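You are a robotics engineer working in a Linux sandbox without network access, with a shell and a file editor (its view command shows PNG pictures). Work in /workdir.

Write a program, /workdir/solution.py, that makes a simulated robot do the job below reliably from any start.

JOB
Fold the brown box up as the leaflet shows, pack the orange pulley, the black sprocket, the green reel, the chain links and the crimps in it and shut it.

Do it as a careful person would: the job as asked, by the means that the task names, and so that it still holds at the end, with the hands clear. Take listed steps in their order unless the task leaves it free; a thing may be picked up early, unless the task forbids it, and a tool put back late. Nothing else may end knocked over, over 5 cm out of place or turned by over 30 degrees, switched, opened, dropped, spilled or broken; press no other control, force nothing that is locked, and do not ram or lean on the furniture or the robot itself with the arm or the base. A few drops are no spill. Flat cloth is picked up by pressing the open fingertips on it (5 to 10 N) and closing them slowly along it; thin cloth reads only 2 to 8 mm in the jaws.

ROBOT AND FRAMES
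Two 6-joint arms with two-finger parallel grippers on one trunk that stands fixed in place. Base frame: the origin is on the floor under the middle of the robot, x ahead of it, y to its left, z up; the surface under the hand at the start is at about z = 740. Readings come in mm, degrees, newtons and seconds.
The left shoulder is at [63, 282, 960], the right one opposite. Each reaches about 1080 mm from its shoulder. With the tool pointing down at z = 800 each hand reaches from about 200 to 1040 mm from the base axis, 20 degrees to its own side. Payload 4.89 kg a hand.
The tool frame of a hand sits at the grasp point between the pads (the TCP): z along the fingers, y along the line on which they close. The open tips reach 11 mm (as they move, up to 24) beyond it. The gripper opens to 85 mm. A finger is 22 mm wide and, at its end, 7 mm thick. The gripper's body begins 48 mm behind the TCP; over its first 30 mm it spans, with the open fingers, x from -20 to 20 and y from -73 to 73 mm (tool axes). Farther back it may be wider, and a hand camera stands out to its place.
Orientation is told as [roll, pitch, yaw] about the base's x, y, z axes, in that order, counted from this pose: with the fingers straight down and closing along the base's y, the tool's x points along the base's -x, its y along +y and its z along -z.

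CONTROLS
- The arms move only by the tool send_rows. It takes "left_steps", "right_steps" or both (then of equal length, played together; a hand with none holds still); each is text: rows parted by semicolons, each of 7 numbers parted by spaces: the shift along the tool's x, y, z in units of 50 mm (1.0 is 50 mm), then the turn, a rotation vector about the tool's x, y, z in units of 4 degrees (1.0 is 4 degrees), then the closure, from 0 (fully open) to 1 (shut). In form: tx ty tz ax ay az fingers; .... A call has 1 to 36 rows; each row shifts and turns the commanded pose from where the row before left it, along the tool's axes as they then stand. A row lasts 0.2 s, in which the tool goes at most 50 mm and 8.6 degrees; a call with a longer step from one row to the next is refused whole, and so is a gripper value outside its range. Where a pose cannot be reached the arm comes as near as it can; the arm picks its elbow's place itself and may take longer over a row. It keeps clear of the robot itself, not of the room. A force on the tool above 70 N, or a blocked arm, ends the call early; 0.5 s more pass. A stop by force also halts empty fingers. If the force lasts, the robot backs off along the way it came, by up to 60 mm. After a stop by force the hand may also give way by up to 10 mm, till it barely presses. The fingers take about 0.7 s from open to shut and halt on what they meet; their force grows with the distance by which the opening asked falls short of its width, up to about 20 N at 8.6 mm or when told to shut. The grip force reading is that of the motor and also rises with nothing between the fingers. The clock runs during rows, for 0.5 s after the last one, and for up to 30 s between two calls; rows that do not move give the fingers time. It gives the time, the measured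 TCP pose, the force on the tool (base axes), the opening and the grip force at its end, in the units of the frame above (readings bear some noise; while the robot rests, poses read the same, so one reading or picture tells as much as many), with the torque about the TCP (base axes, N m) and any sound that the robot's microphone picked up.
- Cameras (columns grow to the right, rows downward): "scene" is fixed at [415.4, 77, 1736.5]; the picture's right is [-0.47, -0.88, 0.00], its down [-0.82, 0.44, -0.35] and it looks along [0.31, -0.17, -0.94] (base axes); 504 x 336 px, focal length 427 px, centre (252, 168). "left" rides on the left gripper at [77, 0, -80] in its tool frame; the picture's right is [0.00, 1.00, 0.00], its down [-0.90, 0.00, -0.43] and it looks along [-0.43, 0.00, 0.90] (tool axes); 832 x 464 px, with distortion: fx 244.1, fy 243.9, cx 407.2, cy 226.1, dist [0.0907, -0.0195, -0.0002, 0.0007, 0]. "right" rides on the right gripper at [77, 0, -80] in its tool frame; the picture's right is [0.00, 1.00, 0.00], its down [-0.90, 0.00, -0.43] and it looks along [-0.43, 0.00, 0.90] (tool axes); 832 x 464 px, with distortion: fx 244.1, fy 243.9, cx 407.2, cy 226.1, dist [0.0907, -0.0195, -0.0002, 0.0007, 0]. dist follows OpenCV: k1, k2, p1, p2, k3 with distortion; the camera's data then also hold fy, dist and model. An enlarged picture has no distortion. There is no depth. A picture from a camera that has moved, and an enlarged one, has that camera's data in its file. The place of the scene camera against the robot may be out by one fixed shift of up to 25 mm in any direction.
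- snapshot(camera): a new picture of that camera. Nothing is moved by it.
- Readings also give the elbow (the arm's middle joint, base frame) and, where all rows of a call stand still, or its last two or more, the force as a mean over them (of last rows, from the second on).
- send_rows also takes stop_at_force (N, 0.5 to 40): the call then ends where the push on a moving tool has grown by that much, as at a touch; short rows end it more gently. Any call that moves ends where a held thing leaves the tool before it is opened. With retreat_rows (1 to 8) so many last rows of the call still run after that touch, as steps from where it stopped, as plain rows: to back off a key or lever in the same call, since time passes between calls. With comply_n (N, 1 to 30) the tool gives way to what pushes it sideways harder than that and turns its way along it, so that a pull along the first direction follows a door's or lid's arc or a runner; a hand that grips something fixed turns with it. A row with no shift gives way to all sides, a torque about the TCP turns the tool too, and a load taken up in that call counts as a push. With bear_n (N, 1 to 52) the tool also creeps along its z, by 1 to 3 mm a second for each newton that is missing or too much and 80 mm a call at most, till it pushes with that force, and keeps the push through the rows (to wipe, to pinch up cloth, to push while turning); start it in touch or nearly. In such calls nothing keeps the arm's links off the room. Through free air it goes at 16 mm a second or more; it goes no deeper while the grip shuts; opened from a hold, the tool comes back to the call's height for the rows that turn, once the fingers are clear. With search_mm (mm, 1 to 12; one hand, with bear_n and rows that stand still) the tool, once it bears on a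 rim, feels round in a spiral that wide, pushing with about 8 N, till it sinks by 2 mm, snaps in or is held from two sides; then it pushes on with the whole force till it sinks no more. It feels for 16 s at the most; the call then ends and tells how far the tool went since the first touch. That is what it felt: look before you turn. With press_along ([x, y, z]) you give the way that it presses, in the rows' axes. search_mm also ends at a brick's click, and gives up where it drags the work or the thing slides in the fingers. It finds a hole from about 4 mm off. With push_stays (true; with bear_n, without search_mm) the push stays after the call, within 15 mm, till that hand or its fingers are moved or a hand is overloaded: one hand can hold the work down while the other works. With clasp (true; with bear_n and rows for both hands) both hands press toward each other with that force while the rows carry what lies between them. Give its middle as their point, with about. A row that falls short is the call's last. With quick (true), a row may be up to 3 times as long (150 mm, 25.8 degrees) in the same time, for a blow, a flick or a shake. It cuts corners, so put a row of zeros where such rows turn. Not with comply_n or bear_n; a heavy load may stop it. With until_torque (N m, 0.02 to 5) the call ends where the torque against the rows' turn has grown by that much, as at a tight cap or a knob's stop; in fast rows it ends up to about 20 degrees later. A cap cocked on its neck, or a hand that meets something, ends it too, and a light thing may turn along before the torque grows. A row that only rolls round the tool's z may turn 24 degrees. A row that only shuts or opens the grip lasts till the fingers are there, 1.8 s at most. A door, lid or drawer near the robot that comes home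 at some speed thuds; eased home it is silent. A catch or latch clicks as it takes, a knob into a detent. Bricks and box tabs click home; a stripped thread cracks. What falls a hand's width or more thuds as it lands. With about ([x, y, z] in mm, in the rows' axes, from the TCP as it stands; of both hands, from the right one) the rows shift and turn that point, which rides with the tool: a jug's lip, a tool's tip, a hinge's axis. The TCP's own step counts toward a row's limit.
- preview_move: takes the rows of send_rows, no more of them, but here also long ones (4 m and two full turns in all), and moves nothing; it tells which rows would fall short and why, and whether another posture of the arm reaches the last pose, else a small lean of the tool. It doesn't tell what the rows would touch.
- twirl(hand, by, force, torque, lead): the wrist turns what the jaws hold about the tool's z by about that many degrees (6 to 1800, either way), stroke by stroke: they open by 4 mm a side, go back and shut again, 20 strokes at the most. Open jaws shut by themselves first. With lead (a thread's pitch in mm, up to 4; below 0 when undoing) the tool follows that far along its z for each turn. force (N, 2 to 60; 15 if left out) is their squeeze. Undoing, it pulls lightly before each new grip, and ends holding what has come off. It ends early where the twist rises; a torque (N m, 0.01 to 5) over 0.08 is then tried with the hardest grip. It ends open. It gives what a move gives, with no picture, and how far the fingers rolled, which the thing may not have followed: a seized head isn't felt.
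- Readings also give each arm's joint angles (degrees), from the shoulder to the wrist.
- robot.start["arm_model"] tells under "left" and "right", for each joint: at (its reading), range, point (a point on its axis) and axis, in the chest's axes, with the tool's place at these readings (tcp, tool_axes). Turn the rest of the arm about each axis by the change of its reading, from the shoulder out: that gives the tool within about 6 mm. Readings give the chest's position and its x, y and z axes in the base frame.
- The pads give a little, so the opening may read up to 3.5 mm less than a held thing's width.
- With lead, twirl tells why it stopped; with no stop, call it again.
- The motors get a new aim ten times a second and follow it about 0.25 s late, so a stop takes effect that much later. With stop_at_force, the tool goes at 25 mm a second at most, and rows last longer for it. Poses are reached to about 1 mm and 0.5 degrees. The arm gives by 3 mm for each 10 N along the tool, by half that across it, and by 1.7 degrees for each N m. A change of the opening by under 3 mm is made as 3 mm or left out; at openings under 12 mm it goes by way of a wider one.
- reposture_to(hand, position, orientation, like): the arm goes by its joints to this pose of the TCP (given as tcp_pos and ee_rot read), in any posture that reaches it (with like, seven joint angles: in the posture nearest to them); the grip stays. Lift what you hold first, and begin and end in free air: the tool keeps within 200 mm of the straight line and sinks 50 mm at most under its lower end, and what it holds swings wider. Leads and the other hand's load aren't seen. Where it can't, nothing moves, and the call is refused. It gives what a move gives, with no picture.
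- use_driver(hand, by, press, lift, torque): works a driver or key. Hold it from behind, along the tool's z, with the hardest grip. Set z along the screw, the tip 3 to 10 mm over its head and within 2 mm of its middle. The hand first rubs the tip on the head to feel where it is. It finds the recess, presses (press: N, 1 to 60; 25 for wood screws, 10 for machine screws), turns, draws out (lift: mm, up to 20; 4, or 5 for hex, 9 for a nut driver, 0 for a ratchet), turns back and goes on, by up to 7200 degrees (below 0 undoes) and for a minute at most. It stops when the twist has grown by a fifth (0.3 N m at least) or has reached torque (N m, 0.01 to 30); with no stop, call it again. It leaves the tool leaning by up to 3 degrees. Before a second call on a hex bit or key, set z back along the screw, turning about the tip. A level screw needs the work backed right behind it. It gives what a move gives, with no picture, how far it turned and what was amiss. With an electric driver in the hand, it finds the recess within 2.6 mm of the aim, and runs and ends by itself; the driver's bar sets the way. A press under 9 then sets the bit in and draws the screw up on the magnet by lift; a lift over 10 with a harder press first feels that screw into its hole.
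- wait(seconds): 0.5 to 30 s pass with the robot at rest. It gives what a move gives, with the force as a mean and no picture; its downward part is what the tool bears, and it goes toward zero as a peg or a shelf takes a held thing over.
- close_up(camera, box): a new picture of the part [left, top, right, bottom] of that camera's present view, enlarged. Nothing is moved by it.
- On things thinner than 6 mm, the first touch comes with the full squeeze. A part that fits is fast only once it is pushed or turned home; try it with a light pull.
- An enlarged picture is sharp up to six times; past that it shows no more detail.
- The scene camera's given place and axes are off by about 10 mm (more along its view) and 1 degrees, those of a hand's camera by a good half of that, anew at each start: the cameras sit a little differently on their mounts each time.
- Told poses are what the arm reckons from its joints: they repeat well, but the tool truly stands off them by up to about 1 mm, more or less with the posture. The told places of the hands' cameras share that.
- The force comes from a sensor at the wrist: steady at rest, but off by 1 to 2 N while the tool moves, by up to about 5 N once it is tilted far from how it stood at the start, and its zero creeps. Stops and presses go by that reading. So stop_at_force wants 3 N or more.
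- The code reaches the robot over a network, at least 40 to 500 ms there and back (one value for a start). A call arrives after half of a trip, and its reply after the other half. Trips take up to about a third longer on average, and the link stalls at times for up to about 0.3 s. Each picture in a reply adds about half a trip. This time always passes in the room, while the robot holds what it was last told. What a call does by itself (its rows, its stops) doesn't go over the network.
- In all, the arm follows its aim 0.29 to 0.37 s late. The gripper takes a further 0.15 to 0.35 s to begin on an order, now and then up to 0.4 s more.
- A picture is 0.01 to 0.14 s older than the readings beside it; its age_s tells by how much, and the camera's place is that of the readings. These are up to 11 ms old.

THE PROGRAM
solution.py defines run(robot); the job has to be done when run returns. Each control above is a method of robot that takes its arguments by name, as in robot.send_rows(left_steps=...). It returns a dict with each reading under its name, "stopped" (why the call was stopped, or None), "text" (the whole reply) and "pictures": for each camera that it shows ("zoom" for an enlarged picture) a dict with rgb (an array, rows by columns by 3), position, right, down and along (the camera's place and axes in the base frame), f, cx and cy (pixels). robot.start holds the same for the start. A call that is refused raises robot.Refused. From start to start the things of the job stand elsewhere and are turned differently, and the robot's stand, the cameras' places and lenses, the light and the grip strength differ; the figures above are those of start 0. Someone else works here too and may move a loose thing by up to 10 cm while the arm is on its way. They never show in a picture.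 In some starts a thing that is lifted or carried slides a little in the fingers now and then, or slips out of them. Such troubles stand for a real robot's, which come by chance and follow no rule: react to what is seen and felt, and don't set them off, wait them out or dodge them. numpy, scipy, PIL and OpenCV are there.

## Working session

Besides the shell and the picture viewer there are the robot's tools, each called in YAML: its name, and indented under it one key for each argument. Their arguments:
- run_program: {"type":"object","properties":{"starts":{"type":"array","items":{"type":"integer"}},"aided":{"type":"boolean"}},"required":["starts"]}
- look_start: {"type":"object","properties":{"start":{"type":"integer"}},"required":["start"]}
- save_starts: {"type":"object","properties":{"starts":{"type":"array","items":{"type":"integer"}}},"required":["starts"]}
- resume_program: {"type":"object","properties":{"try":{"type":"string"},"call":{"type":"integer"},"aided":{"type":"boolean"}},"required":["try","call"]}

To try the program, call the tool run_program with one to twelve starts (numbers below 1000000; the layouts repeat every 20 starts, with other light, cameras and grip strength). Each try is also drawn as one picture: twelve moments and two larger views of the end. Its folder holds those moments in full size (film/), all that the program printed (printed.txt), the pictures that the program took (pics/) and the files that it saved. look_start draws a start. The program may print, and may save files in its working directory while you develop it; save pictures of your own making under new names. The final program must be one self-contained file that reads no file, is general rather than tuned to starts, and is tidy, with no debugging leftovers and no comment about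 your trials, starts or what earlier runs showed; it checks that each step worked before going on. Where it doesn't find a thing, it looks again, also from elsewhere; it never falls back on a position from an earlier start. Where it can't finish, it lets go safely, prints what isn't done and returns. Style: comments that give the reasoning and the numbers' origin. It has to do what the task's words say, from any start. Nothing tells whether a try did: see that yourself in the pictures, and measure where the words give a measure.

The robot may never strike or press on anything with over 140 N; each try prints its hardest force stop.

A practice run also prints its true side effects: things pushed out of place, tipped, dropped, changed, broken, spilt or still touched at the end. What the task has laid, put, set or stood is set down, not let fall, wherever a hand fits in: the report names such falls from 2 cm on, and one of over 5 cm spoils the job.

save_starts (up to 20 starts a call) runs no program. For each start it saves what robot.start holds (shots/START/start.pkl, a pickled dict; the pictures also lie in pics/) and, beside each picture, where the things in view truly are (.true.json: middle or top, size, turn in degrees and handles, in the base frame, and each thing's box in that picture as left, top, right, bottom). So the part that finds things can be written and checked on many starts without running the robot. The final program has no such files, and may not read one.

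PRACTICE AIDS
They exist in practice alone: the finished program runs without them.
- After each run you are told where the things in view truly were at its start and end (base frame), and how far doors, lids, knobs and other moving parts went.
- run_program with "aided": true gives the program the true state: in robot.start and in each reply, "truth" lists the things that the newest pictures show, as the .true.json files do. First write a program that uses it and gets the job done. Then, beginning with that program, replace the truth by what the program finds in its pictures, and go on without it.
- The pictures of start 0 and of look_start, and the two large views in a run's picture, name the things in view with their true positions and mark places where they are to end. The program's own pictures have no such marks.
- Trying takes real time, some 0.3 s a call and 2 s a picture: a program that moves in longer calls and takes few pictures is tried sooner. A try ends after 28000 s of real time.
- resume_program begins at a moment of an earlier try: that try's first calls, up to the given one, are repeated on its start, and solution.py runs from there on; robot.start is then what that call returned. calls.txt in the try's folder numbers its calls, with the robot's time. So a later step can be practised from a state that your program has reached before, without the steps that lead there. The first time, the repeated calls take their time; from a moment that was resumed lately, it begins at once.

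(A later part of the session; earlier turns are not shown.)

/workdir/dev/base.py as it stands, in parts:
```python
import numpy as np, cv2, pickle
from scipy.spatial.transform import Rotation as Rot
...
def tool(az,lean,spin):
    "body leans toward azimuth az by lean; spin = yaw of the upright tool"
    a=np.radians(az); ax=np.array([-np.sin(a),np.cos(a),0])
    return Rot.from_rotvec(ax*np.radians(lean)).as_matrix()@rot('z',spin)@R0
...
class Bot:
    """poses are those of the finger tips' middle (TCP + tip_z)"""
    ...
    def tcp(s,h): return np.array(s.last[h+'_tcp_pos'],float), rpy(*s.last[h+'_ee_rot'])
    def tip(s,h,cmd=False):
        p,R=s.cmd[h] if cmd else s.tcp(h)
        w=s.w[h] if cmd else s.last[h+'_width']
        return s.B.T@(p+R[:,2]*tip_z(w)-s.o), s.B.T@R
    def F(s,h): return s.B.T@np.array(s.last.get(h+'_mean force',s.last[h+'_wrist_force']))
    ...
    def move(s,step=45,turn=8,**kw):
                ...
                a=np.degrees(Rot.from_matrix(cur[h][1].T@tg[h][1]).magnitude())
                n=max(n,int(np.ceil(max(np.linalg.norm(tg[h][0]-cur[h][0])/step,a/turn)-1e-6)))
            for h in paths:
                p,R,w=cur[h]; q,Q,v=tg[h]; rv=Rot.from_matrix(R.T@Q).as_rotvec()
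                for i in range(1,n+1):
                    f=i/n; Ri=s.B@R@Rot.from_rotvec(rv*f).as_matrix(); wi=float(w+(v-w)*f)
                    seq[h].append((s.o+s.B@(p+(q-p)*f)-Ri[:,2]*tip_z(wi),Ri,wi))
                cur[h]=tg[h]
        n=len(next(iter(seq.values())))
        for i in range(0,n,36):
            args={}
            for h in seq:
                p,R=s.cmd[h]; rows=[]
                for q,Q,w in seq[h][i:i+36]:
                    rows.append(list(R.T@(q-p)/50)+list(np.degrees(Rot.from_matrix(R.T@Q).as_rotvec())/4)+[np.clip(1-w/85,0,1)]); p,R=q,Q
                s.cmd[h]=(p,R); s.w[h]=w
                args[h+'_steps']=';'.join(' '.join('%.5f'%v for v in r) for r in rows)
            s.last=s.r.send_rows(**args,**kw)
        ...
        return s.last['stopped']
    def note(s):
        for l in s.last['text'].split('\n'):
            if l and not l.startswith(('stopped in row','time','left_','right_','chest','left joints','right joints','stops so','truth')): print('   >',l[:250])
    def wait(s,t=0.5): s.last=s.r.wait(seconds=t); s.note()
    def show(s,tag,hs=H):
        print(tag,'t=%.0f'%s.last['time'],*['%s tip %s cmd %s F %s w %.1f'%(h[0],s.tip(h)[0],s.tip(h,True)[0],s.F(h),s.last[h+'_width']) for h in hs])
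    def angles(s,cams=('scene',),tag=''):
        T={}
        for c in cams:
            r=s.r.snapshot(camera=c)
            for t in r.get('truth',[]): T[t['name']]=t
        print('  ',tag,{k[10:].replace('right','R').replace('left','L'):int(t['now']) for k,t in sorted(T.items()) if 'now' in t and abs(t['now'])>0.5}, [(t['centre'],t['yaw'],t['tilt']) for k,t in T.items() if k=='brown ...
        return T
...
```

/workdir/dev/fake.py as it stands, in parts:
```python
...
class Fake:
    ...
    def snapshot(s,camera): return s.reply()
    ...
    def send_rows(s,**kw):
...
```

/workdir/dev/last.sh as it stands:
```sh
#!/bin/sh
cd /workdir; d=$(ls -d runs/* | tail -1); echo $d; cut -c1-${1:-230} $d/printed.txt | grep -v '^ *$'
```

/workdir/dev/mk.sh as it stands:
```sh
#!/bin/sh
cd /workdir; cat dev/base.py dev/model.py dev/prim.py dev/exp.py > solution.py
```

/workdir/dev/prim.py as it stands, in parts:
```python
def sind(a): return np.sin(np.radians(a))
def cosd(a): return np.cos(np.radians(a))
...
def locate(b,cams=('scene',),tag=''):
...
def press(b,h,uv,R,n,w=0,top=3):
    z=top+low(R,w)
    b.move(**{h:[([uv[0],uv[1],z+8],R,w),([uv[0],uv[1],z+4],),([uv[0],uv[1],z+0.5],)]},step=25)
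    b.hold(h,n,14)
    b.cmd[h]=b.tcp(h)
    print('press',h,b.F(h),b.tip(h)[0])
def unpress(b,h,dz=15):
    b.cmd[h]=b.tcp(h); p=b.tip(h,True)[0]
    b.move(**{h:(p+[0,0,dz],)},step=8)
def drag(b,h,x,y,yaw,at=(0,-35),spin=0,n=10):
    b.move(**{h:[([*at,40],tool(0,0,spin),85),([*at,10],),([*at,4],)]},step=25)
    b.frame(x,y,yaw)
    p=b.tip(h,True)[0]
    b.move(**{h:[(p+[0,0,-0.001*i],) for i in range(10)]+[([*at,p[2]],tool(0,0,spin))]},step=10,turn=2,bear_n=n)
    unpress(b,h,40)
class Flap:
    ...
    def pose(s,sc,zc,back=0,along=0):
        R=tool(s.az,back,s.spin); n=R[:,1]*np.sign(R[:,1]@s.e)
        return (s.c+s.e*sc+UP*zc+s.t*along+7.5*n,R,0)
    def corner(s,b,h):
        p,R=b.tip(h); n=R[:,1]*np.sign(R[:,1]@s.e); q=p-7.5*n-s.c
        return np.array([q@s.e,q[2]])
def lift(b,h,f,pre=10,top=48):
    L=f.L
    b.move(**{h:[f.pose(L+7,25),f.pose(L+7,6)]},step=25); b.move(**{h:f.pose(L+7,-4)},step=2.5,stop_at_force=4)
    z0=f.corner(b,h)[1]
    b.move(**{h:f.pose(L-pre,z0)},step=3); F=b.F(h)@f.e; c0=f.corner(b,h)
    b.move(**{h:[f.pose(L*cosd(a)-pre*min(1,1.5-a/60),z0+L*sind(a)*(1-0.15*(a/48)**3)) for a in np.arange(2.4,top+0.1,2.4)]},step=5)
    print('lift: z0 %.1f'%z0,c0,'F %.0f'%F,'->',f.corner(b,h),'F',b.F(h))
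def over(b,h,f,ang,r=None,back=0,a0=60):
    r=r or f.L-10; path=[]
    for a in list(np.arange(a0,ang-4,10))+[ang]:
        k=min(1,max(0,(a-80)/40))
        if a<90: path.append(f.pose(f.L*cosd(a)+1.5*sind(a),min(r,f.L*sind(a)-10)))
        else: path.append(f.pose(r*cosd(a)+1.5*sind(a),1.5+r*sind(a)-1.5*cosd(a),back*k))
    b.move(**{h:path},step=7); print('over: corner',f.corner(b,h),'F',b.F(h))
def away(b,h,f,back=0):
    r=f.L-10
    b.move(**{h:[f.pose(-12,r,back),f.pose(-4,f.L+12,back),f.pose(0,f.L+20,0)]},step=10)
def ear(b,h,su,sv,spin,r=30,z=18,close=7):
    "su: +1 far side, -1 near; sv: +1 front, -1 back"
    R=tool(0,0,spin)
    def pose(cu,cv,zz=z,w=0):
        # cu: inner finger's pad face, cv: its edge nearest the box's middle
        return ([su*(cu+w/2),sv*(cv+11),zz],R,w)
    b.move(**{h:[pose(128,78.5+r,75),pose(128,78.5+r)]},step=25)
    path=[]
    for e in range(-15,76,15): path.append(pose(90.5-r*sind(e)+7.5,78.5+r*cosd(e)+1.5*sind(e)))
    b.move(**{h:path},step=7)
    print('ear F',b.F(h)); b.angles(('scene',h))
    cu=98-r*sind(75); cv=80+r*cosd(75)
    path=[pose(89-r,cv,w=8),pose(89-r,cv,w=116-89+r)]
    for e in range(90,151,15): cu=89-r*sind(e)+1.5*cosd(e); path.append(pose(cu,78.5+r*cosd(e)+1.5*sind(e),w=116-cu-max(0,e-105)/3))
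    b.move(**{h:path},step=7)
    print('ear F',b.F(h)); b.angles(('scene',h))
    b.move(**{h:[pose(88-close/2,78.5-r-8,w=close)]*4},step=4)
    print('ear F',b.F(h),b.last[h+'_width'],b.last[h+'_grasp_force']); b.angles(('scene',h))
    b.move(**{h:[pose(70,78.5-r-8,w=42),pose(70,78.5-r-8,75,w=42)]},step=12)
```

```bash
cd /workdir; python3 - <<'EOF'
s=open('dev/base.py').read()
a=s.index("        n=len(next(iter(seq.values())))\n        for i in range(0,n,36):"); e=s.index("    def note(s):")
s=s[:a]+'''        i=0; n=len(next(iter(seq.values())))
        while i<n:
            args={}
            for h in seq:
                p,R=s.cmd[h]; rows=[]
                for q,Q,w in seq[h][i:i+36]:
                    rows.append(list(R.T@(q-p)/50)+list(np.degrees(Rot.from_matrix(R.T@Q).as_rotvec())/4)+[np.clip(1-w/85,0,1)]); p,R=q,Q
                s.cmd[h]=(p,R); s.w[h]=w
                args[h+'_steps']=';'.join(' '.join('%.5f'%v for v in r) for r in rows)
            s.last=s.r.send_rows(**args,**kw)
            s.note(); st=s.last['stopped']
            if st:
                k=i+int(re.search(r'row (\\d+)',st).group(1))-1
                for h in seq: s.cmd[h]=s.tcp(h); s.w[h]=seq[h][k][2]
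                if 'left the tool' in st: i=max(i+1,k) if k<n-1 or k>i else n; print('(left tool)'); continue
                if 'stop_at_force' not in kw: print('STOP',st)
                return st
            i+=36
        return None
'''+s[e:]
s=s.replace('import numpy as np, cv2, pickle','import numpy as np, cv2, pickle, re')
open('dev/base.py','w').write(s)
s=open('dev/prim.py').read()
a=s.index('def lift('); e=s.index('def over(')
s=s[:a]+'''def engage(b,h,f,n,free=False,z0=None):
    "finger down outside the edge, then against it with n newtons"
    L=f.L
    if free: z0=-7; b.move(**{h:[f.pose(L+9,25),f.pose(L+9,z0)]},step=25)
    elif z0 is None:
        b.move(**{h:[f.pose(L+9,25),f.pose(L+9,5)]},step=25); b.move(**{h:f.pose(L+9,-4)},step=2,stop_at_force=4)
        z0=f.corner(b,h)[1]
    else: b.move(**{h:[f.pose(L+9,25),f.pose(L+9,z0)]},step=10)
    return z0
def lift(b,h,f,pre=10,top=48,free=False):
    L=f.L; z0=None
    for k in range(3):
        z0=engage(b,h,f,18,free,z0)
        b.move(**{h:f.pose(L-pre,z0)},step=3); F=b.F(h)@f.e; c0=f.corner(b,h)
        b.move(**{h:[f.pose(L*cosd(a)-pre*min(1,1.5-a/60),z0+L*sind(a)*(1-0.15*(a/48)**3)) for a in np.arange(2.4,top+0.1,2.4)]},step=5)
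        print('lift: z0 %.1f'%z0,c0,'F %.0f'%F,'->',f.corner(b,h),'F',b.F(h))
        if b.F(h)@f.e>2.5: return z0
        b.move(**{h:f.pose(L+9,f.corner(b,h)[1])},step=10)
'''+s[e:]
s=s.replace("def ear(b,h,su,sv,spin,r=30,z=18,close=7):","def ear(b,h,su,sv,spin,r=30,z=18,close=7,lean=0):").replace("    R=tool(0,0,spin)\n    def pose(cu,cv,zz","    R=tool(90*sv,lean,spin)\n    def pose(cu,cv,zz")
s=s.replace("    print('ear F',b.F(h)); b.angles(('scene',h))\n","    print('ear F',b.F(h))\n").replace("b.last[h+'_grasp_force']); b.angles(('scene',h))","b.last[h+'_grasp_force'])")
open('dev/prim.py','w').write(s)
EOF
cat > dev/exp.py <<'EOF'
def origin(robot):
    for c in ('scene','left'):
        for t in robot.snapshot(camera=c)['truth']:
            if t['name']=='orange pulley': return t['centre'][0]-665,t['centre'][1]-170
def run(robot):
    b=Bot(robot); dx,dy=origin(robot); locate(b,('scene','right'))
    RL=tool(90,37,0); RR=tool(270,37,0)
    b.move(right=([0,-35,60],tool(0,0,0),85),left=([-120,260,220],tool(90,15,0),0))
    for k in range(3):
        drag(b,'right',625+dx,-165+dy,0); locate(b,('scene','right')); print(b.o)
        if np.hypot(b.o[0]-625-dx,b.o[1]+165-dy)<5: break
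    b.move(right=([-150,-60,100],tool(0,0,90),0))
    b.move(left=([0,80,100],RL,0))
    press(b,'left',(0,22),RL,48); locate(b,('scene','right'))
    for su in (-1,1):
        f=Flap((89*su,-20),90-90*su,48,90)
        lift(b,'right',f,free=su<0,pre=10 if su>0 else 7)
        over(b,'right',f,150); b.wait(8); b.angles(('right',)); away(b,'right',f); locate(b,('scene','right'))
        if su<0: b.move(right=[([-90,-100,90],),([140,-100,90],)])
    ear(b,'right',1,-1,90); locate(b,('scene','right'))
    b.move(right=[([90,-110,90],),([-100,-110,90],None,0)])
    ear(b,'right',-1,-1,90); locate(b,('scene','right'))
    unpress(b,'left',12); locate(b,('scene','right'))
    b.move(left=[([0,90,90],),([0,170,120],tool(90,20,0)),([60,150,110],tool(90,20,-90))],right=[([-90,-80,110],None,0),([-40,-120,120],tool(0,0,0)),([0,-100,110],RR)])
    locate(b,('scene','left'))
    press(b,'right',(0,-30),RR,48); locate(b,('scene','left'))
    ear(b,'left',1,1,-90,close=16,lean=20); locate(b,('scene','left'))
    b.move(left=[([90,110,95],),([-100,110,95],None,0)])
    ear(b,'left',-1,1,-90,close=16,lean=20); locate(b,('scene','left'))
    h='left'
    b.move(left=[([-60,140,100],None,0),([0,200,60],tool(0,0,0))])
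    f=Flap((0,81.5),90,101,0); L=101
    z0=engage(b,h,f,7)
    b.move(**{h:f.pose(L-5,z0)},step=3); print(f.corner(b,h),b.F(h))
    b.move(**{h:[f.pose(52+49*cosd(a)-5-min(5,a/2.5),z0+49*sind(a)*(1-0.15*(a/48)**3)) for a in np.arange(2.4,48.1,2.4)]},step=5); print(f.corner(b,h),b.F(h)); b.angles(('scene',h))
    b.move(**{h:f.pose(L+9,30)},step=6); locate(b,('scene',h))
    engage(b,h,f,7,z0=z0+1)
    b.move(**{h:f.pose(L-7,z0+1)},step=3); print(f.corner(b,h),b.F(h))
    for a0,a1 in ((0,15),(15,30),(30,45),(45,60)):
        b.move(**{h:[f.pose((L-7-a/12)*cosd(a+5),z0+1+(L-7-a/5)*sind(a)) for a in np.arange(a0+1.5,a1+0.1,1.5)]},step=5); print(f.corner(b,h),b.F(h)); b.angles(('scene',h))
    for s,z in ((15,70),(-5,65),(-20,58),(-32,54)):
        b.move(**{h:f.pose(s,z)},step=6); print(f.corner(b,h),b.F(h)); b.angles(('scene',h))
    print(' '*1500)
EOF
dev/mk.sh; python3 dev/fake.py solution.py 2 725 -165 0 | grep '!!'; python3 dev/fake.py solution.py 7 525 -115 0 | grep '!!'
```

```text
(no output)
```

run_program:
  starts: [2]
  aided: true

```text
start 2: the program ran to its end; ended at 222 s after 117 calls; force stops 1, the hardest at 70 N; side effects: spares box is still touched; picture: runs/018_start2/film.png
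truly, at the start (base frame, mm): brown box middle [828.0, -193.0, 741.0], turned -176.0 degrees; orange pulley middle [765.0, 170.0, 758.0], turned -90.0 degrees; brown box inside top [828.0, -194.0, 743.0], turned -176.0 degrees; black sprocket middle [805.0, 90.0, 758.0], turned -90.0 degrees; green reel middle [850.0, 170.0, 759.0], turned -90.0 degrees; chain links middle [895.0, 90.0, 759.0], turned -90.0 degrees; crimps middle [940.0, 170.0, 759.0], turned -90.0 degrees; brown box right back ear middle [723.0, -306.0, 741.0], turned to 0.0 degrees (shut 90.0, open 0.0); brown box right side middle [715.0, -201.0, 741.0], turned to 0.0 degrees (shut 90.0, open 0.0); brown box right lid wing middle [742.0, -409.0, 741.0], turned to 0.0 degrees (shut 90.0, open 0.0); brown box right front ear middle [707.0, -94.0, 741.0], turned to -0.0 degrees (shut 90.0, open 0.0); brown box back wall middle [836.0, -298.0, 741.0], turned to -0.0 degrees (shut 90.0, open 0.0); brown box lid middle [844.0, -398.0, 741.0], turned to 0.0 degrees (shut 90.0, open 0.0); brown box front wall middle [820.0, -87.0, 741.0], turned to -0.0 degrees (shut 90.0, open 0.0); brown box wall top middle [817.0, -60.0, 741.0], turned to -0.0 degrees (shut 90.0, open 0.0); brown box inner wall middle [815.0, -33.0, 741.0], turned to 0.0 degrees (shut 90.0, open 0.0)
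truly, at the end (base frame, mm): brown box middle [733.0, -173.0, 741.0], turned -179.0 degrees; orange pulley middle [765.0, 170.0, 758.0], turned -90.0 degrees; brown box inside top [733.0, -175.0, 743.0], turned -179.0 degrees; black sprocket middle [805.0, 90.0, 758.0], turned -90.0 degrees; green reel middle [850.0, 170.0, 759.0], turned -90.0 degrees; chain links middle [895.0, 90.0, 759.0], turned -90.0 degrees; crimps middle [940.0, 170.0, 759.0], turned -90.0 degrees; brown box back wall middle [735.0, -279.0, 741.0], turned to -0.0 degrees (shut 90.0, open 0.0); brown box right front ear middle [664.0, -95.0, 772.0], turned to 88.8 degrees (shut 90.0, open 0.0); brown box right back ear middle [665.0, -251.0, 772.0], turned to 93.4 degrees (shut 90.0, open 0.0); brown box left back ear middle [804.0, -247.0, 772.0], turned to 95.4 degrees (shut 90.0, open 0.0); brown box left front ear middle [799.0, -92.0, 772.0], turned to 87.3 degrees (shut 90.0, open 0.0); brown box front wall middle [731.0, -67.0, 742.0], turned to 0.9 degrees (shut 90.0, open 0.0); brown box right side middle [638.0, -175.0, 765.0], turned to 74.4 degrees (shut 90.0, open 0.0); brown box left side middle [828.0, -171.0, 765.0], turned to 75.3 degrees (shut 90.0, open 0.0); brown box wall top middle [731.0, -40.0, 742.0], turned to 0.7 degrees (shut 90.0, open 0.0)
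truly, parts that move: brown box right back ear turns from 90 (shut) to 0 (open) degrees: 0 at the start, -10.2 to 172 on the way, 93.4 at the end; brown box right side turns from 90 (shut) to 0 (open) degrees: 0 at the start, -0.1 to 139.4 on the way, 74.4 at the end; brown box right lid wing turns from 90 (shut) to 0 (open) degrees: 0 at the start, 0 to 0 on the way, 0 at the end; brown box right front ear turns from 90 (shut) to 0 (open) degrees: -0 at the start, -10.2 to 165.7 on the way, 88.8 at the end; brown box back wall turns from 90 (shut) to 0 (open) degrees: -0 at the start, -0 to -0 on the way, -0 at the end; brown box lid turns from 90 (shut) to 0 (open) degrees: 0 at the start, 0 to 0 on the way, -0 at the end; brown box front wall turns from 90 (shut) to 0 (open) degrees: -0 at the start, -0 to 0.9 on the way, 0.9 at the end; brown box wall top turns from 90 (shut) to 0 (open) degrees: -0 at the start, -0 to 0.7 on the way, 0.7 at the end
-0.3  0.  -0.4]
    {'front wall': 0, 'L back ear': 95, 'L side': 75, 'R back ear': 93, 'R front ear': 88, 'R side': 74, 'wall top': 0} [([733.0, -173.0, 741.0], -179.0, 0)]
[15.2 69.4] [ 0.2 -0.8  0.6]
    {'front wall': 0, 'L back ear': 95, 'L front ear': 87, 'L side': 75, 'R back ear': 93, 'R front ear': 88, 'R side': 74, 'wall top': 0} [([733.0, -173.0, 741.0], -179.0, 0)]
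[-5.1 65.2] [-0.4  0.3  0.7]
    {'front wall': 0, 'L back ear': 95, 'L front ear': 87, 'L side': 75, 'R back ear': 93, 'R front ear': 88, 'R side': 74, 'wall top': 0} [([733.0, -173.0, 741.0], -179.0, 0)]
[-19.5  58. ] [ 0.5 -0.   0.8]
    {'front wall': 0, 'L back ear': 95, 'L front ear': 87, 'L side': 75, 'R back ear': 93, 'R front ear': 88, 'R side': 74, 'wall top': 0} [([733.0, -173.0, 741.0], -179.0, 0)]
[-31.9  53.8] [0.1 0.2 0.6]
    {'front wall': 0, 'L back ear': 95, 'L front ear': 87, 'L side': 75, 'R back ear': 93, 'R front ear': 88, 'R side': 74, 'wall top': 0} [([733.0, -173.0, 741.0], -179.0, 0)]
```

```bash
cd /workdir; dev/last.sh
```

```text
runs/018_start2
    {} [([828.0, -193.0, 741.0], -176.0, 0)]
(left tool)
    {} [([736.0, -171.0, 742.0], -178.0, 0)]
[ 736.  -171.4  740. ]
    {} [([728.0, -167.0, 742.0], -179.0, 0)]
[ 727.6 -166.6  740. ]
press left [-10.2   1.8  38.5] [ 0.2 21.2  4.1]
    {} [([728.0, -167.0, 741.0], -179.0, 0)]
lift: z0 -7.0 [ 49.3 -11.1] F 18 -> [35.8 22.4] F [-22.7  -5.7  13.3]
over: corner [-29.1  21.3] F [-5.9  0.3  9.8]
    {'R back ear': -10, 'R front ear': -10, 'R side': 139} [([733.0, -166.0, 741.0], -178.0, 0)]
    {'R side': 82} [([733.0, -166.0, 741.0], -178.0, 0)]
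lift: z0 -0.4 [44.   1.2] F 17 -> [29.6 33.2] F [11.2 -1.5  5. ]
over: corner [-30.3  26.3] F [2.7 0.4 8.3]
    {'L back ear': -9, 'L front ear': -9, 'L side': 139, 'R side': 82} [([732.0, -166.0, 741.0], -178.0, 0)]
    {'L back ear': 0, 'L front ear': 0, 'L side': 82, 'R side': 82} [([732.0, -166.0, 741.0], -178.0, 0)]
ear F [-0.7 -2.1 -0.4]
ear F [-1.4 -1.4  0.7]
ear F [-2.3 -4.8  0.4] 8.4 15.7
    {'L back ear': 95, 'L front ear': 0, 'L side': 75, 'R side': 82} [([732.0, -167.0, 741.0], -178.0, 0)]
ear F [-0.6 -2.   0.7]
ear F [ 0.5 -2.  -0.5]
ear F [ 1.5 -8.3  0.1] 8.0 5.1
    {'L back ear': 95, 'L front ear': 0, 'L side': 75, 'R back ear': 93, 'R side': 75} [([732.0, -167.0, 741.0], -178.0, 0)]
    {'L back ear': 95, 'L front ear': 0, 'L side': 75, 'R back ear': 93, 'R side': 75} [([732.0, -167.0, 741.0], -178.0, 0)]
    {'L back ear': 95, 'L front ear': 0, 'L side': 75, 'R back ear': 93} [([730.0, -160.0, 742.0], -178.0, 0)]
press right [-9.5 -0.2 39.9] [ -0.1 -29.6   4.2]
    {'L back ear': 95, 'L front ear': 0, 'L side': 75, 'R back ear': 93, 'R side': 75} [([730.0, -160.0, 741.0], -178.0, 0)]
STOP stopped in row 7 (left hand): the force on the tool passed its limit at 70 N (the readings are from after the stop); the commanded pose is now the measured one
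ear F [-0.6  0.9  1.2]
ear F [-0.3  0.4  0.8]
ear F [-0.1  0.4  0.1] 14.7 0.3
    {'L back ear': 95, 'L front ear': 87, 'L side': 75, 'R back ear': 93, 'R side': 75} [([733.0, -161.0, 741.0], -179.0, 0)]
ear F [-0.7  0.7  1.2]
ear F [0.  0.  0.7]
ear F [ 0.2 -0.1  1.1] 15.1 0.8
    {'L back ear': 95, 'L front ear': 87, 'L side': 75, 'R back ear': 93, 'R front ear': 89, 'R side': 74} [([733.0, -162.0, 741.0], -179.0, 0)]
[96.8 -0.7] [-0.3  0.8  1. ]
[74.9 29.6] [-0.2  0.5  0.2]
    {'front wall': 0, 'L back ear': 95, 'L front ear': 87, 'L side': 75, 'R back ear': 93, 'R front ear': 88, 'R side': 74} [([733.0, -167.0, 741.0], -179.0, 0)]
    {'front wall': 0, 'L back ear': 95, 'L side': 75, 'R back ear': 93, 'R front ear': 88, 'R side': 74} [([733.0, -167.0, 741.0], -179.0, 0)]
[94.6 -0.2] [0.3 1.4 0.8]
[87.4 23.3] [-0.9  0.   0.4]
    {'front wall': 0, 'L back ear': 95, 'L front ear': 87, 'L side': 75, 'R back ear': 93, 'R side': 74, 'wall top': 0} [([733.0, -173.0, 741.0], -179.0, 0)]
[75.3 43.6] [-0.4  0.   0.1]
    {'front wall': 0, 'L back ear': 95, 'L front ear': 87, 'L side': 75, 'R back ear': 93, 'R side': 74, 'wall top': 0} [([733.0, -173.0, 741.0], -179.0, 0)]
[58. 60.] [-1.2 -0.3  0.6]
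    {'front wall': 0, 'L back ear': 95, 'L front ear': 87, 'L side': 75, 'R back ear': 93, 'R side': 74, 'wall top': 0} [([733.0, -173.0, 741.0], -179.0, 0)]
[37.7 70.5] [-0.3  0.  -0.4]
    {'front wall': 0, 'L back ear': 95, 'L side': 75, 'R back ear': 93, 'R front ear': 88, 'R side': 74, 'wall top': 0} [([733.0, -173.0, 741.0], -179.0, 0)]
[15.2 69.4] [ 0.2 -0.8  0.6]
    {'front wall': 0, 'L back ear': 95, 'L front ear': 87, 'L side': 75, 'R back ear': 93, 'R front ear': 88, 'R side': 74, 'wall top': 0} [([733.0, -173.0, 741.0], -179.0, 0)]
[-5.1 65.2] [-0.4  0.3  0.7]
    {'front wall': 0, 'L back ear': 95, 'L front ear': 87, 'L side': 75, 'R back ear': 93, 'R front ear': 88, 'R side': 74, 'wall top': 0} [([733.0, -173.0, 741.0], -179.0, 0)]
[-19.5  58. ] [ 0.5 -0.   0.8]
    {'front wall': 0, 'L back ear': 95, 'L front ear': 87, 'L side': 75, 'R back ear': 93, 'R front ear': 88, 'R side': 74, 'wall top': 0} [([733.0, -173.0, 741.0], -179.0, 0)]
[-31.9  53.8] [0.1 0.2 0.6]
    {'front wall': 0, 'L back ear': 95, 'L front ear': 87, 'L side': 75, 'R back ear': 93, 'R front ear': 88, 'R side': 74, 'wall top': 0} [([733.0, -173.0, 741.0], -179.0, 0)]
```

```bash
cd /workdir; sed -n '66,84p' runs/018_start2/calls.txt | tr '\n' ';'; ls runs/018_start2/film
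```

```text
66 141.7 s snapshot;67 144.3 s send_rows;68 148.5 s send_rows;69 152.1 s send_rows;70 154.4 s send_rows;71 156.6 s send_rows;72 156.9 s snapshot;73 157.3 s snapshot;74 159.8 s send_rows;75 161.7 s send_rows;76 165.9 s send_rows;77 169.4 s send_rows;78 171.8 s send_rows;79 174.0 s send_rows;80 174.2 s snapshot;81 174.7 s snapshot;82 178.8 s send_rows;83 180.3 s send_rows;84 182.2 s send_rows;00_0s.png
01_14s.png
02_34s.png
03_57s.png
04_87s.png
05_106s.png
06_124s.png
07_141s.png
08_174s.png
09_200s.png
10_214s.png
11_222s.png
```

View /workdir/runs/018_start2/film.png

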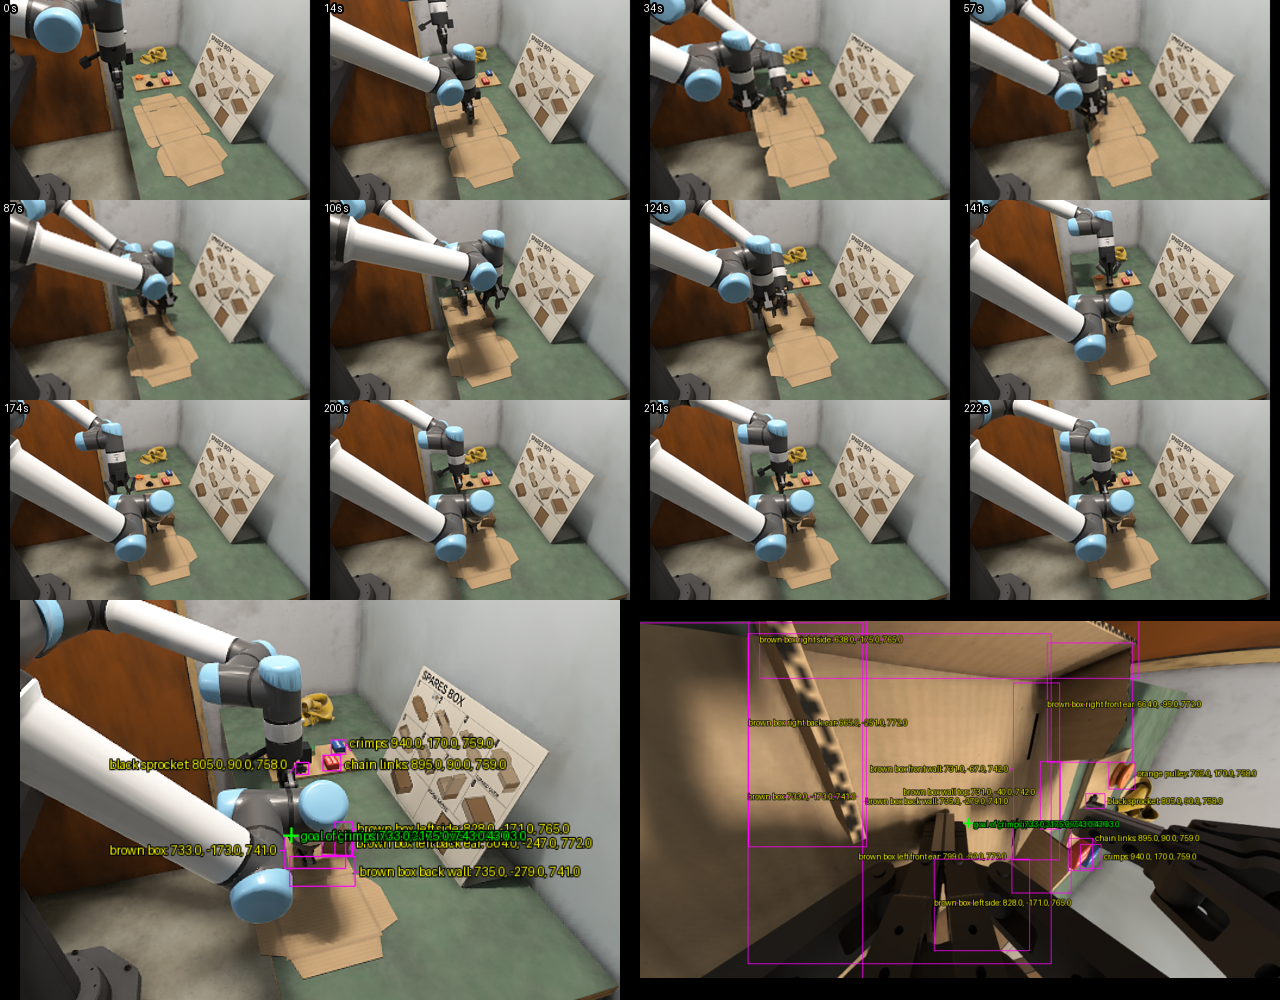

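```bash
cd /workdir; cp dev/exp.py dev/exp018.py; cat > dev/exp.py <<'EOF'
def run(robot):
    b=Bot(robot); locate(b,('scene','left')); print(b.o,b.B[:2,0]); b.show('s')
    R=tool(90,20,-90)
    b.move(left=([128,119.5,75],R,0),step=25); b.show('a')
    b.move(left=([128,119.5,18],R,0),step=5,stop_at_force=5); b.show('b'); print(b.last['left_ft_torque'],b.last['left_joint angles'])
    b.angles(('scene','left','right'))
    print(' '*1500)
EOF
dev/mk.sh
```

```text
(no output)
```

resume_program:
  try: "018_start2"
  call: 66
  aided: true

```text
start 2: the program ran to its end; ended at 150 s after 7 calls; force stops 0; side effects: spares box is still touched; picture: runs/019_start2/film.png
truly, at the start (base frame, mm): brown box middle [828.0, -193.0, 741.0], turned -176.0 degrees; orange pulley middle [765.0, 170.0, 758.0], turned -90.0 degrees; brown box inside top [828.0, -194.0, 743.0], turned -176.0 degrees; black sprocket middle [805.0, 90.0, 758.0], turned -90.0 degrees; green reel middle [850.0, 170.0, 759.0], turned -90.0 degrees; chain links middle [895.0, 90.0, 759.0], turned -90.0 degrees; crimps middle [940.0, 170.0, 759.0], turned -90.0 degrees; brown box right back ear middle [723.0, -306.0, 741.0], turned to 0.0 degrees (shut 90.0, open 0.0); brown box right side middle [715.0, -201.0, 741.0], turned to 0.0 degrees (shut 90.0, open 0.0); brown box right lid wing middle [742.0, -409.0, 741.0], turned to 0.0 degrees (shut 90.0, open 0.0); brown box right front ear middle [707.0, -94.0, 741.0], turned to -0.0 degrees (shut 90.0, open 0.0); brown box back wall middle [836.0, -298.0, 741.0], turned to -0.0 degrees (shut 90.0, open 0.0); brown box lid middle [844.0, -398.0, 741.0], turned to 0.0 degrees (shut 90.0, open 0.0); brown box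 front wall middle [820.0, -87.0, 741.0], turned to -0.0 degrees (shut 90.0, open 0.0); brown box wall top middle [817.0, -60.0, 741.0], turned to -0.0 degrees (shut 90.0, open 0.0); brown box inner wall middle [815.0, -33.0, 741.0], turned to 0.0 degrees (shut 90.0, open 0.0)
truly, at the end (base frame, mm): brown box middle [731.0, -160.0, 741.0], turned -178.0 degrees; orange pulley middle [765.0, 170.0, 758.0], turned -90.0 degrees; brown box inside top [731.0, -162.0, 743.0], turned -178.0 degrees; black sprocket middle [805.0, 90.0, 758.0], turned -90.0 degrees; green reel middle [850.0, 170.0, 759.0], turned -90.0 degrees; chain links middle [895.0, 90.0, 759.0], turned -90.0 degrees; crimps middle [940.0, 170.0, 759.0], turned -90.0 degrees; brown box left front ear middle [822.0, -49.0, 765.0], turned to -0.6 degrees (shut 90.0, open 0.0); brown box back wall middle [735.0, -266.0, 741.0], turned to 0.0 degrees (shut 90.0, open 0.0); brown box right back ear middle [665.0, -239.0, 771.0], turned to 93.5 degrees (shut 90.0, open 0.0); brown box left back ear middle [803.0, -233.0, 771.0], turned to 95.5 degrees (shut 90.0, open 0.0); brown box right side middle [636.0, -164.0, 765.0], turned to 75.7 degrees (shut 90.0, open 0.0); brown box left side middle [826.0, -157.0, 765.0], turned to 75.8 degrees (shut 90.0, open 0.0); brown box wall top middle [726.0, -27.0, 742.0], turned to -0.0 degrees (shut 90.0, open 0.0); brown box front wall middle [727.0, -54.0, 742.0], turned to 0.0 degrees (shut 90.0, open 0.0); brown box inner wall middle [725.0, 0.0, 742.0], turned to -0.0 degrees (shut 90.0, open 0.0)
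truly, parts that move: brown box right back ear turns from 90 (shut) to 0 (open) degrees: 0 at the start, -10.2 to 172 on the way, 93.5 at the end; brown box right side turns from 90 (shut) to 0 (open) degrees: 0 at the start, -0.1 to 139.4 on the way, 75.7 at the end; brown box right lid wing turns from 90 (shut) to 0 (open) degrees: 0 at the start, 0 to 0 on the way, 0 at the end; brown box right front ear turns from 90 (shut) to 0 (open) degrees: -0 at the start, -10.2 to 0.3 on the way, -0.5 at the end; brown box back wall turns from 90 (shut) to 0 (open) degrees: -0 at the start, -0 to -0 on the way, 0 at the end; brown box lid turns from 90 (shut) to 0 (open) degrees: 0 at the start, 0 to 0 on the way, -0 at the end; brown box front wall turns from 90 (shut) to 0 (open) degrees: -0 at the start, -0 to 0.1 on the way, 0 at the end; brown box wall top turns from 90 (shut) to 0 (open) degrees: -0 at the start, -0 to -0 on the way, -0 at the end
    {'L back ear': 95, 'L front ear': 0, 'L side': 75, 'R back ear': 93, 'R side': 75} [([730.0, -160.0, 741.0], -178.0, 0)]
[ 730.  -159.8  740. ] [1. 0.]
s t=142 l tip [ 58.8 141.   86.4] cmd [ 58.8 141.   86.4] F [-0.8 -0.7  1.2] w 0.0 r tip [ -0.5 -29.7   4.3] cmd [ -0.5 -29.7   4.3] F [-11.    0.6  47.3] w 0.0
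a t=145 l tip [128.8 119.1  74.4] cmd [128.  119.5  75. ] F [-0.8 -0.7  1.1] w 0.0 r tip [  0.  -29.8   4.4] cmd [ -0.5 -29.7   4.3] F [-9.1  0.3 47.1] w 0.0
b t=149 l tip [129.  118.9  16.3] cmd [128.  119.5  18. ] F [-1.2 -1.   0.4] w 0.0 r tip [  0.5 -29.5   4.5] cmd [ -0.5 -29.7   4.3] F [-7.9  0.3 46.8] w 0.0
[0.17, -0.15, 0.09] [16.0, 67.7, 0.0, 41.0, 114.9, 71.3, -70.9]
    {'L back ear': 95, 'L front ear': 0, 'L side': 75, 'R back ear': 93, 'R side': 75} [([731.0, -160.0, 741.0], -178.0, 0)]
```

```bash
cd /workdir; dev/last.sh; ls runs/019*/pics
```

```text
runs/019_start2
    {'L back ear': 95, 'L front ear': 0, 'L side': 75, 'R back ear': 93, 'R side': 75} [([730.0, -160.0, 741.0], -178.0, 0)]
[ 730.  -159.8  740. ] [1. 0.]
s t=142 l tip [ 58.8 141.   86.4] cmd [ 58.8 141.   86.4] F [-0.8 -0.7  1.2] w 0.0 r tip [ -0.5 -29.7   4.3] cmd [ -0.5 -29.7   4.3] F [-11.    0.6  47.3] w 0.0
a t=145 l tip [128.8 119.1  74.4] cmd [128.  119.5  75. ] F [-0.8 -0.7  1.1] w 0.0 r tip [  0.  -29.8   4.4] cmd [ -0.5 -29.7   4.3] F [-9.1  0.3 47.1] w 0.0
b t=149 l tip [129.  118.9  16.3] cmd [128.  119.5  18. ] F [-1.2 -1.   0.4] w 0.0 r tip [  0.5 -29.5   4.5] cmd [ -0.5 -29.7   4.3] F [-7.9  0.3 46.8] w 0.0
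[0.17, -0.15, 0.09] [16.0, 67.7, 0.0, 41.0, 114.9, 71.3, -70.9]
    {'L back ear': 95, 'L front ear': 0, 'L side': 75, 'R back ear': 93, 'R side': 75} [([731.0, -160.0, 741.0], -178.0, 0)]
087_left.json
087_left.png
088_scene.json
088_scene.png
089_left.json
089_left.png
092_scene.json
092_scene.png
093_left.json
093_left.png
094_right.json
094_right.png
```

```bash
cd /workdir; sed -n '50,66p' runs/018_start2/calls.txt | tr '\n' ';'
python3 - <<'EOF'
s=open('dev/prim.py').read()
s=s.replace("""    b.move(**{h:(p+[0,0,dz],)},step=8)
""","""    b.move(**{h:[(p+[0,0,dz+25],)]*2},step=10); b.cmd[h]=b.tcp(h); print('unpress',b.tip(h)[0]-p)
""").replace("unpress(b,h,40)","unpress(b,h,15)").replace("if free: z0=-7;","if free: z0=-3;")
open('dev/prim.py','w').write(s)
s=open('dev/exp018.py').read()
a=s.index("    b=Bot(robot); dx"); e=s.index("    unpress(b,'left',12)")
s=s[:a]+"    b=Bot(robot); locate(b,('scene','right')); RR=tool(270,37,0)\n"+s[e:]
open('dev/exp.py','w').write(s)
EOF
dev/mk.sh
```

```text
50 111.3 s send_rows;51 115.5 s send_rows;52 119.0 s send_rows;53 121.4 s send_rows;54 123.6 s send_rows;55 123.9 s snapshot;56 124.3 s snapshot;57 125.8 s send_rows;58 126.1 s snapshot;59 126.5 s snapshot;60 134.0 s send_rows;61 134.3 s snapshot;62 134.7 s snapshot;63 137.2 s send_rows;64 141.0 s send_rows;65 141.3 s snapshot;66 141.7 s snapshot;
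```

resume_program:
  try: "018_start2"
  call: 56
  aided: true

```text
start 2: the program ran to its end; ended at 225 s after 63 calls; force stops 0; side effects: spares box is still touched; spares box inner is still touched; picture: runs/020_start2/film.png
truly, at the start (base frame, mm): brown box middle [828.0, -193.0, 741.0], turned -176.0 degrees; orange pulley middle [765.0, 170.0, 758.0], turned -90.0 degrees; brown box inside top [828.0, -194.0, 743.0], turned -176.0 degrees; black sprocket middle [805.0, 90.0, 758.0], turned -90.0 degrees; green reel middle [850.0, 170.0, 759.0], turned -90.0 degrees; chain links middle [895.0, 90.0, 759.0], turned -90.0 degrees; crimps middle [940.0, 170.0, 759.0], turned -90.0 degrees; brown box right back ear middle [723.0, -306.0, 741.0], turned to 0.0 degrees (shut 90.0, open 0.0); brown box right side middle [715.0, -201.0, 741.0], turned to 0.0 degrees (shut 90.0, open 0.0); brown box right lid wing middle [742.0, -409.0, 741.0], turned to 0.0 degrees (shut 90.0, open 0.0); brown box right front ear middle [707.0, -94.0, 741.0], turned to -0.0 degrees (shut 90.0, open 0.0); brown box back wall middle [836.0, -298.0, 741.0], turned to -0.0 degrees (shut 90.0, open 0.0); brown box lid middle [844.0, -398.0, 741.0], turned to 0.0 degrees (shut 90.0, open 0.0); brown box front wall middle [820.0, -87.0, 741.0], turned to -0.0 degrees (shut 90.0, open 0.0); brown box wall top middle [817.0, -60.0, 741.0], turned to -0.0 degrees (shut 90.0, open 0.0); brown box inner wall middle [815.0, -33.0, 741.0], turned to 0.0 degrees (shut 90.0, open 0.0)
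truly, at the end (base frame, mm): brown box middle [734.0, -169.0, 741.0], turned -178.0 degrees; orange pulley middle [765.0, 170.0, 758.0], turned -90.0 degrees; brown box inside top [734.0, -171.0, 743.0], turned -178.0 degrees; black sprocket middle [805.0, 90.0, 758.0], turned -90.0 degrees; green reel middle [850.0, 170.0, 759.0], turned -90.0 degrees; chain links middle [895.0, 90.0, 759.0], turned -90.0 degrees; crimps middle [940.0, 170.0, 759.0], turned -90.0 degrees; brown box inner wall middle [732.0, -113.0, 796.0], turned to 72.9 degrees (shut 90.0, open 0.0); brown box wall top middle [731.0, -89.0, 793.0], turned to 16.2 degrees (shut 90.0, open 0.0); brown box front wall middle [730.0, -88.0, 766.0], turned to 90.3 degrees (shut 90.0, open 0.0); brown box back wall middle [738.0, -275.0, 741.0], turned to 0.0 degrees (shut 90.0, open 0.0); brown box left back ear middle [805.0, -242.0, 771.0], turned to 95.5 degrees (shut 90.0, open 0.0); brown box right back ear middle [669.0, -248.0, 771.0], turned to 93.6 degrees (shut 90.0, open 0.0); brown box right front ear middle [663.0, -104.0, 771.0], turned to 110.9 degrees (shut 90.0, open 0.0); brown box left front ear middle [798.0, -98.0, 771.0], turned to 109.1 degrees (shut 90.0, open 0.0); brown box left side middle [828.0, -165.0, 765.0], turned to 77.5 degrees (shut 90.0, open 0.0)
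truly, parts that move: brown box right back ear turns from 90 (shut) to 0 (open) degrees: 0 at the start, -10.2 to 172 on the way, 93.6 at the end; brown box right side turns from 90 (shut) to 0 (open) degrees: 0 at the start, -0.1 to 139.4 on the way, 74.3 at the end; brown box right lid wing turns from 90 (shut) to 0 (open) degrees: 0 at the start, 0 to 0 on the way, 0 at the end; brown box right front ear turns from 90 (shut) to 0 (open) degrees: -0 at the start, -10.2 to 166.1 on the way, 110.9 at the end; brown box back wall turns from 90 (shut) to 0 (open) degrees: -0 at the start, -0 to -0 on the way, 0 at the end; brown box lid turns from 90 (shut) to 0 (open) degrees: 0 at the start, 0 to 0 on the way, -0 at the end; brown box front wall turns from 90 (shut) to 0 (open) degrees: -0 at the start, -0 to 90.3 on the way, 90.3 at the end; brown box wall top turns from 90 (shut) to 0 (open) degrees: -0 at the start, -0 to 17.5 on the way, 16.2 at the end
er wall': 39, 'L back ear': 95, 'L side': 74, 'R back ear': 93, 'R front ear': 89, 'R side': 74, 'wall top': 14} [([734.0, -169.0, 741.0], -178.0, 0)]
[15.4 70.7] [-0.1  3.   4.6]
    {'front wall': 53, 'inner wall': 52, 'L back ear': 95, 'L front ear': 88, 'L side': 74, 'R back ear': 93, 'R front ear': 89, 'wall top': 16} [([734.0, -169.0, 741.0], -178.0, 0)]
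[-4.8 66.5] [0.6 2.1 5.1]
    {'front wall': 65, 'inner wall': 64, 'L back ear': 95, 'L front ear': 88, 'L side': 74, 'R back ear': 93, 'R front ear': 89, 'wall top': 17} [([734.0, -169.0, 741.0], -178.0, 0)]
[-20.7  60.6] [-1.3  0.8  6.5]
    {'front wall': 77, 'inner wall': 73, 'L back ear': 95, 'L front ear': 91, 'L side': 75, 'R back ear': 93, 'R front ear': 93, 'wall top': 17} [([734.0, -169.0, 741.0], -178.0, 0)]
[-33.1  56.7] [0.8 0.1 7. ]
    {'front wall': 90, 'inner wall': 72, 'L back ear': 95, 'L front ear': 109, 'L side': 77, 'R back ear': 93, 'R front ear': 110, 'wall top': 16} [([734.0, -169.0, 741.0], -178.0, 0)]
```

```bash
cd /workdir; dev/last.sh | sed "s/'L back ear': 9., //; s/'R back ear': 9., //"
```

```text
runs/020_start2
    {'L front ear': 0, 'L side': 75, 'R side': 75} [([732.0, -167.0, 741.0], -178.0, 0)]
unpress [-3.6 -0.5 10.4]
    {'L front ear': 0, 'L side': 75, 'R side': 75} [([730.0, -167.0, 742.0], -178.0, 0)]
    {'L front ear': 0, 'L side': 75, 'R side': 75} [([730.0, -167.0, 742.0], -178.0, 0)]
press right [-9.5 -0.2 39.7] [  0.3 -30.2   4.1]
    {'L front ear': 0, 'L side': 75, 'R side': 75} [([731.0, -167.0, 741.0], -178.0, 0)]
ear F [-0.6  0.6  0.5]
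ear F [-0.3  0.2  1.2]
ear F [-0.8  0.3  0.8] 16.0 0.7
    {'L front ear': 88, 'L side': 74, 'R side': 75} [([732.0, -167.0, 741.0], -178.0, 0)]
ear F [-0.4  0.2  1.2]
ear F [0.  0.6 0.4]
ear F [-0.4  0.5  0.6] 14.5 0.4
    {'L front ear': 88, 'L side': 74, 'R front ear': 89, 'R side': 74} [([732.0, -167.0, 741.0], -177.0, 0)]
[98.9 -0.8] [-0.9  6.3  1.4]
[79.9 35.3] [-2.7 13.6 11.2]
    {'inner wall': 38, 'L front ear': 88, 'L side': 74, 'R front ear': 89, 'R side': 74, 'wall top': 12} [([733.0, -168.0, 741.0], -178.0, 0)]
    {'inner wall': 16, 'L side': 74, 'R front ear': 89, 'R side': 74, 'wall top': 1} [([733.0, -168.0, 741.0], -177.0, 0)]
[102.9   1.6] [-2.7 22.6  7. ]
[88.8 24.7] [1.8 5.9 2.3]
    {'front wall': 1, 'inner wall': 36, 'L side': 74, 'R front ear': 89, 'R side': 74, 'wall top': 12} [([734.0, -169.0, 741.0], -178.0, 0)]
[76.5 43.5] [ 1.9  2.5 -0.1]
    {'front wall': 14, 'inner wall': 38, 'L side': 74, 'R front ear': 89, 'R side': 74, 'wall top': 14} [([734.0, -169.0, 741.0], -178.0, 0)]
[58.7 59.7] [0.9 2.5 0.4]
    {'front wall': 28, 'inner wall': 39, 'L side': 74, 'R front ear': 89, 'R side': 74, 'wall top': 14} [([734.0, -169.0, 741.0], -178.0, 0)]
[38.1 71.4] [0.6 2.8 3. ]
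    {'front wall': 43, 'inner wall': 39, 'L side': 74, 'R front ear': 89, 'R side': 74, 'wall top': 14} [([734.0, -169.0, 741.0], -178.0, 0)]
[15.4 70.7] [-0.1  3.   4.6]
    {'front wall': 53, 'inner wall': 52, 'L front ear': 88, 'L side': 74, 'R front ear': 89, 'wall top': 16} [([734.0, -169.0, 741.0], -178.0, 0)]
[-4.8 66.5] [0.6 2.1 5.1]
    {'front wall': 65, 'inner wall': 64, 'L front ear': 88, 'L side': 74, 'R front ear': 89, 'wall top': 17} [([734.0, -169.0, 741.0], -178.0, 0)]
[-20.7  60.6] [-1.3  0.8  6.5]
    {'front wall': 77, 'inner wall': 73, 'L front ear': 91, 'L side': 75, 'R front ear': 93, 'wall top': 17} [([734.0, -169.0, 741.0], -178.0, 0)]
[-33.1  56.7] [0.8 0.1 7. ]
    {'front wall': 90, 'inner wall': 72, 'L front ear': 109, 'L side': 77, 'R front ear': 110, 'wall top': 16} [([734.0, -169.0, 741.0], -178.0, 0)]
```

```bash
cd /workdir; tail -1 runs/020_start2/calls.txt; cat > dev/exp.py <<'EOF'
def run(robot):
    b=Bot(robot); locate(b,('scene','left')); h='left'; R=tool(0,0,0)
    def st(a,bb,z,step=4):
        b.move(left=([0,(a+bb)/2,z],R,bb-a),step=step); b.show('%d %d %d'%(a,bb,z),(h,)); b.angles(('scene',h))
    p=b.tip(h)[0]; print(p)
    b.move(left=[([0,p[1]+w/2,57],R,w) for w in (8,16,24,32,40)],step=6)
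    st(54,88,48); st(54,86,38); st(55,85,28); st(60,84,22); st(66,84,20); st(71,84,20); st(74,83,20); st(78,80,20)
    print(b.last['left_grasp_force'])
    st(55,100,20); st(55,100,70,15)
    print(' '*1500)
EOF
dev/mk.sh
```

```text
119 224.4 s snapshot
```

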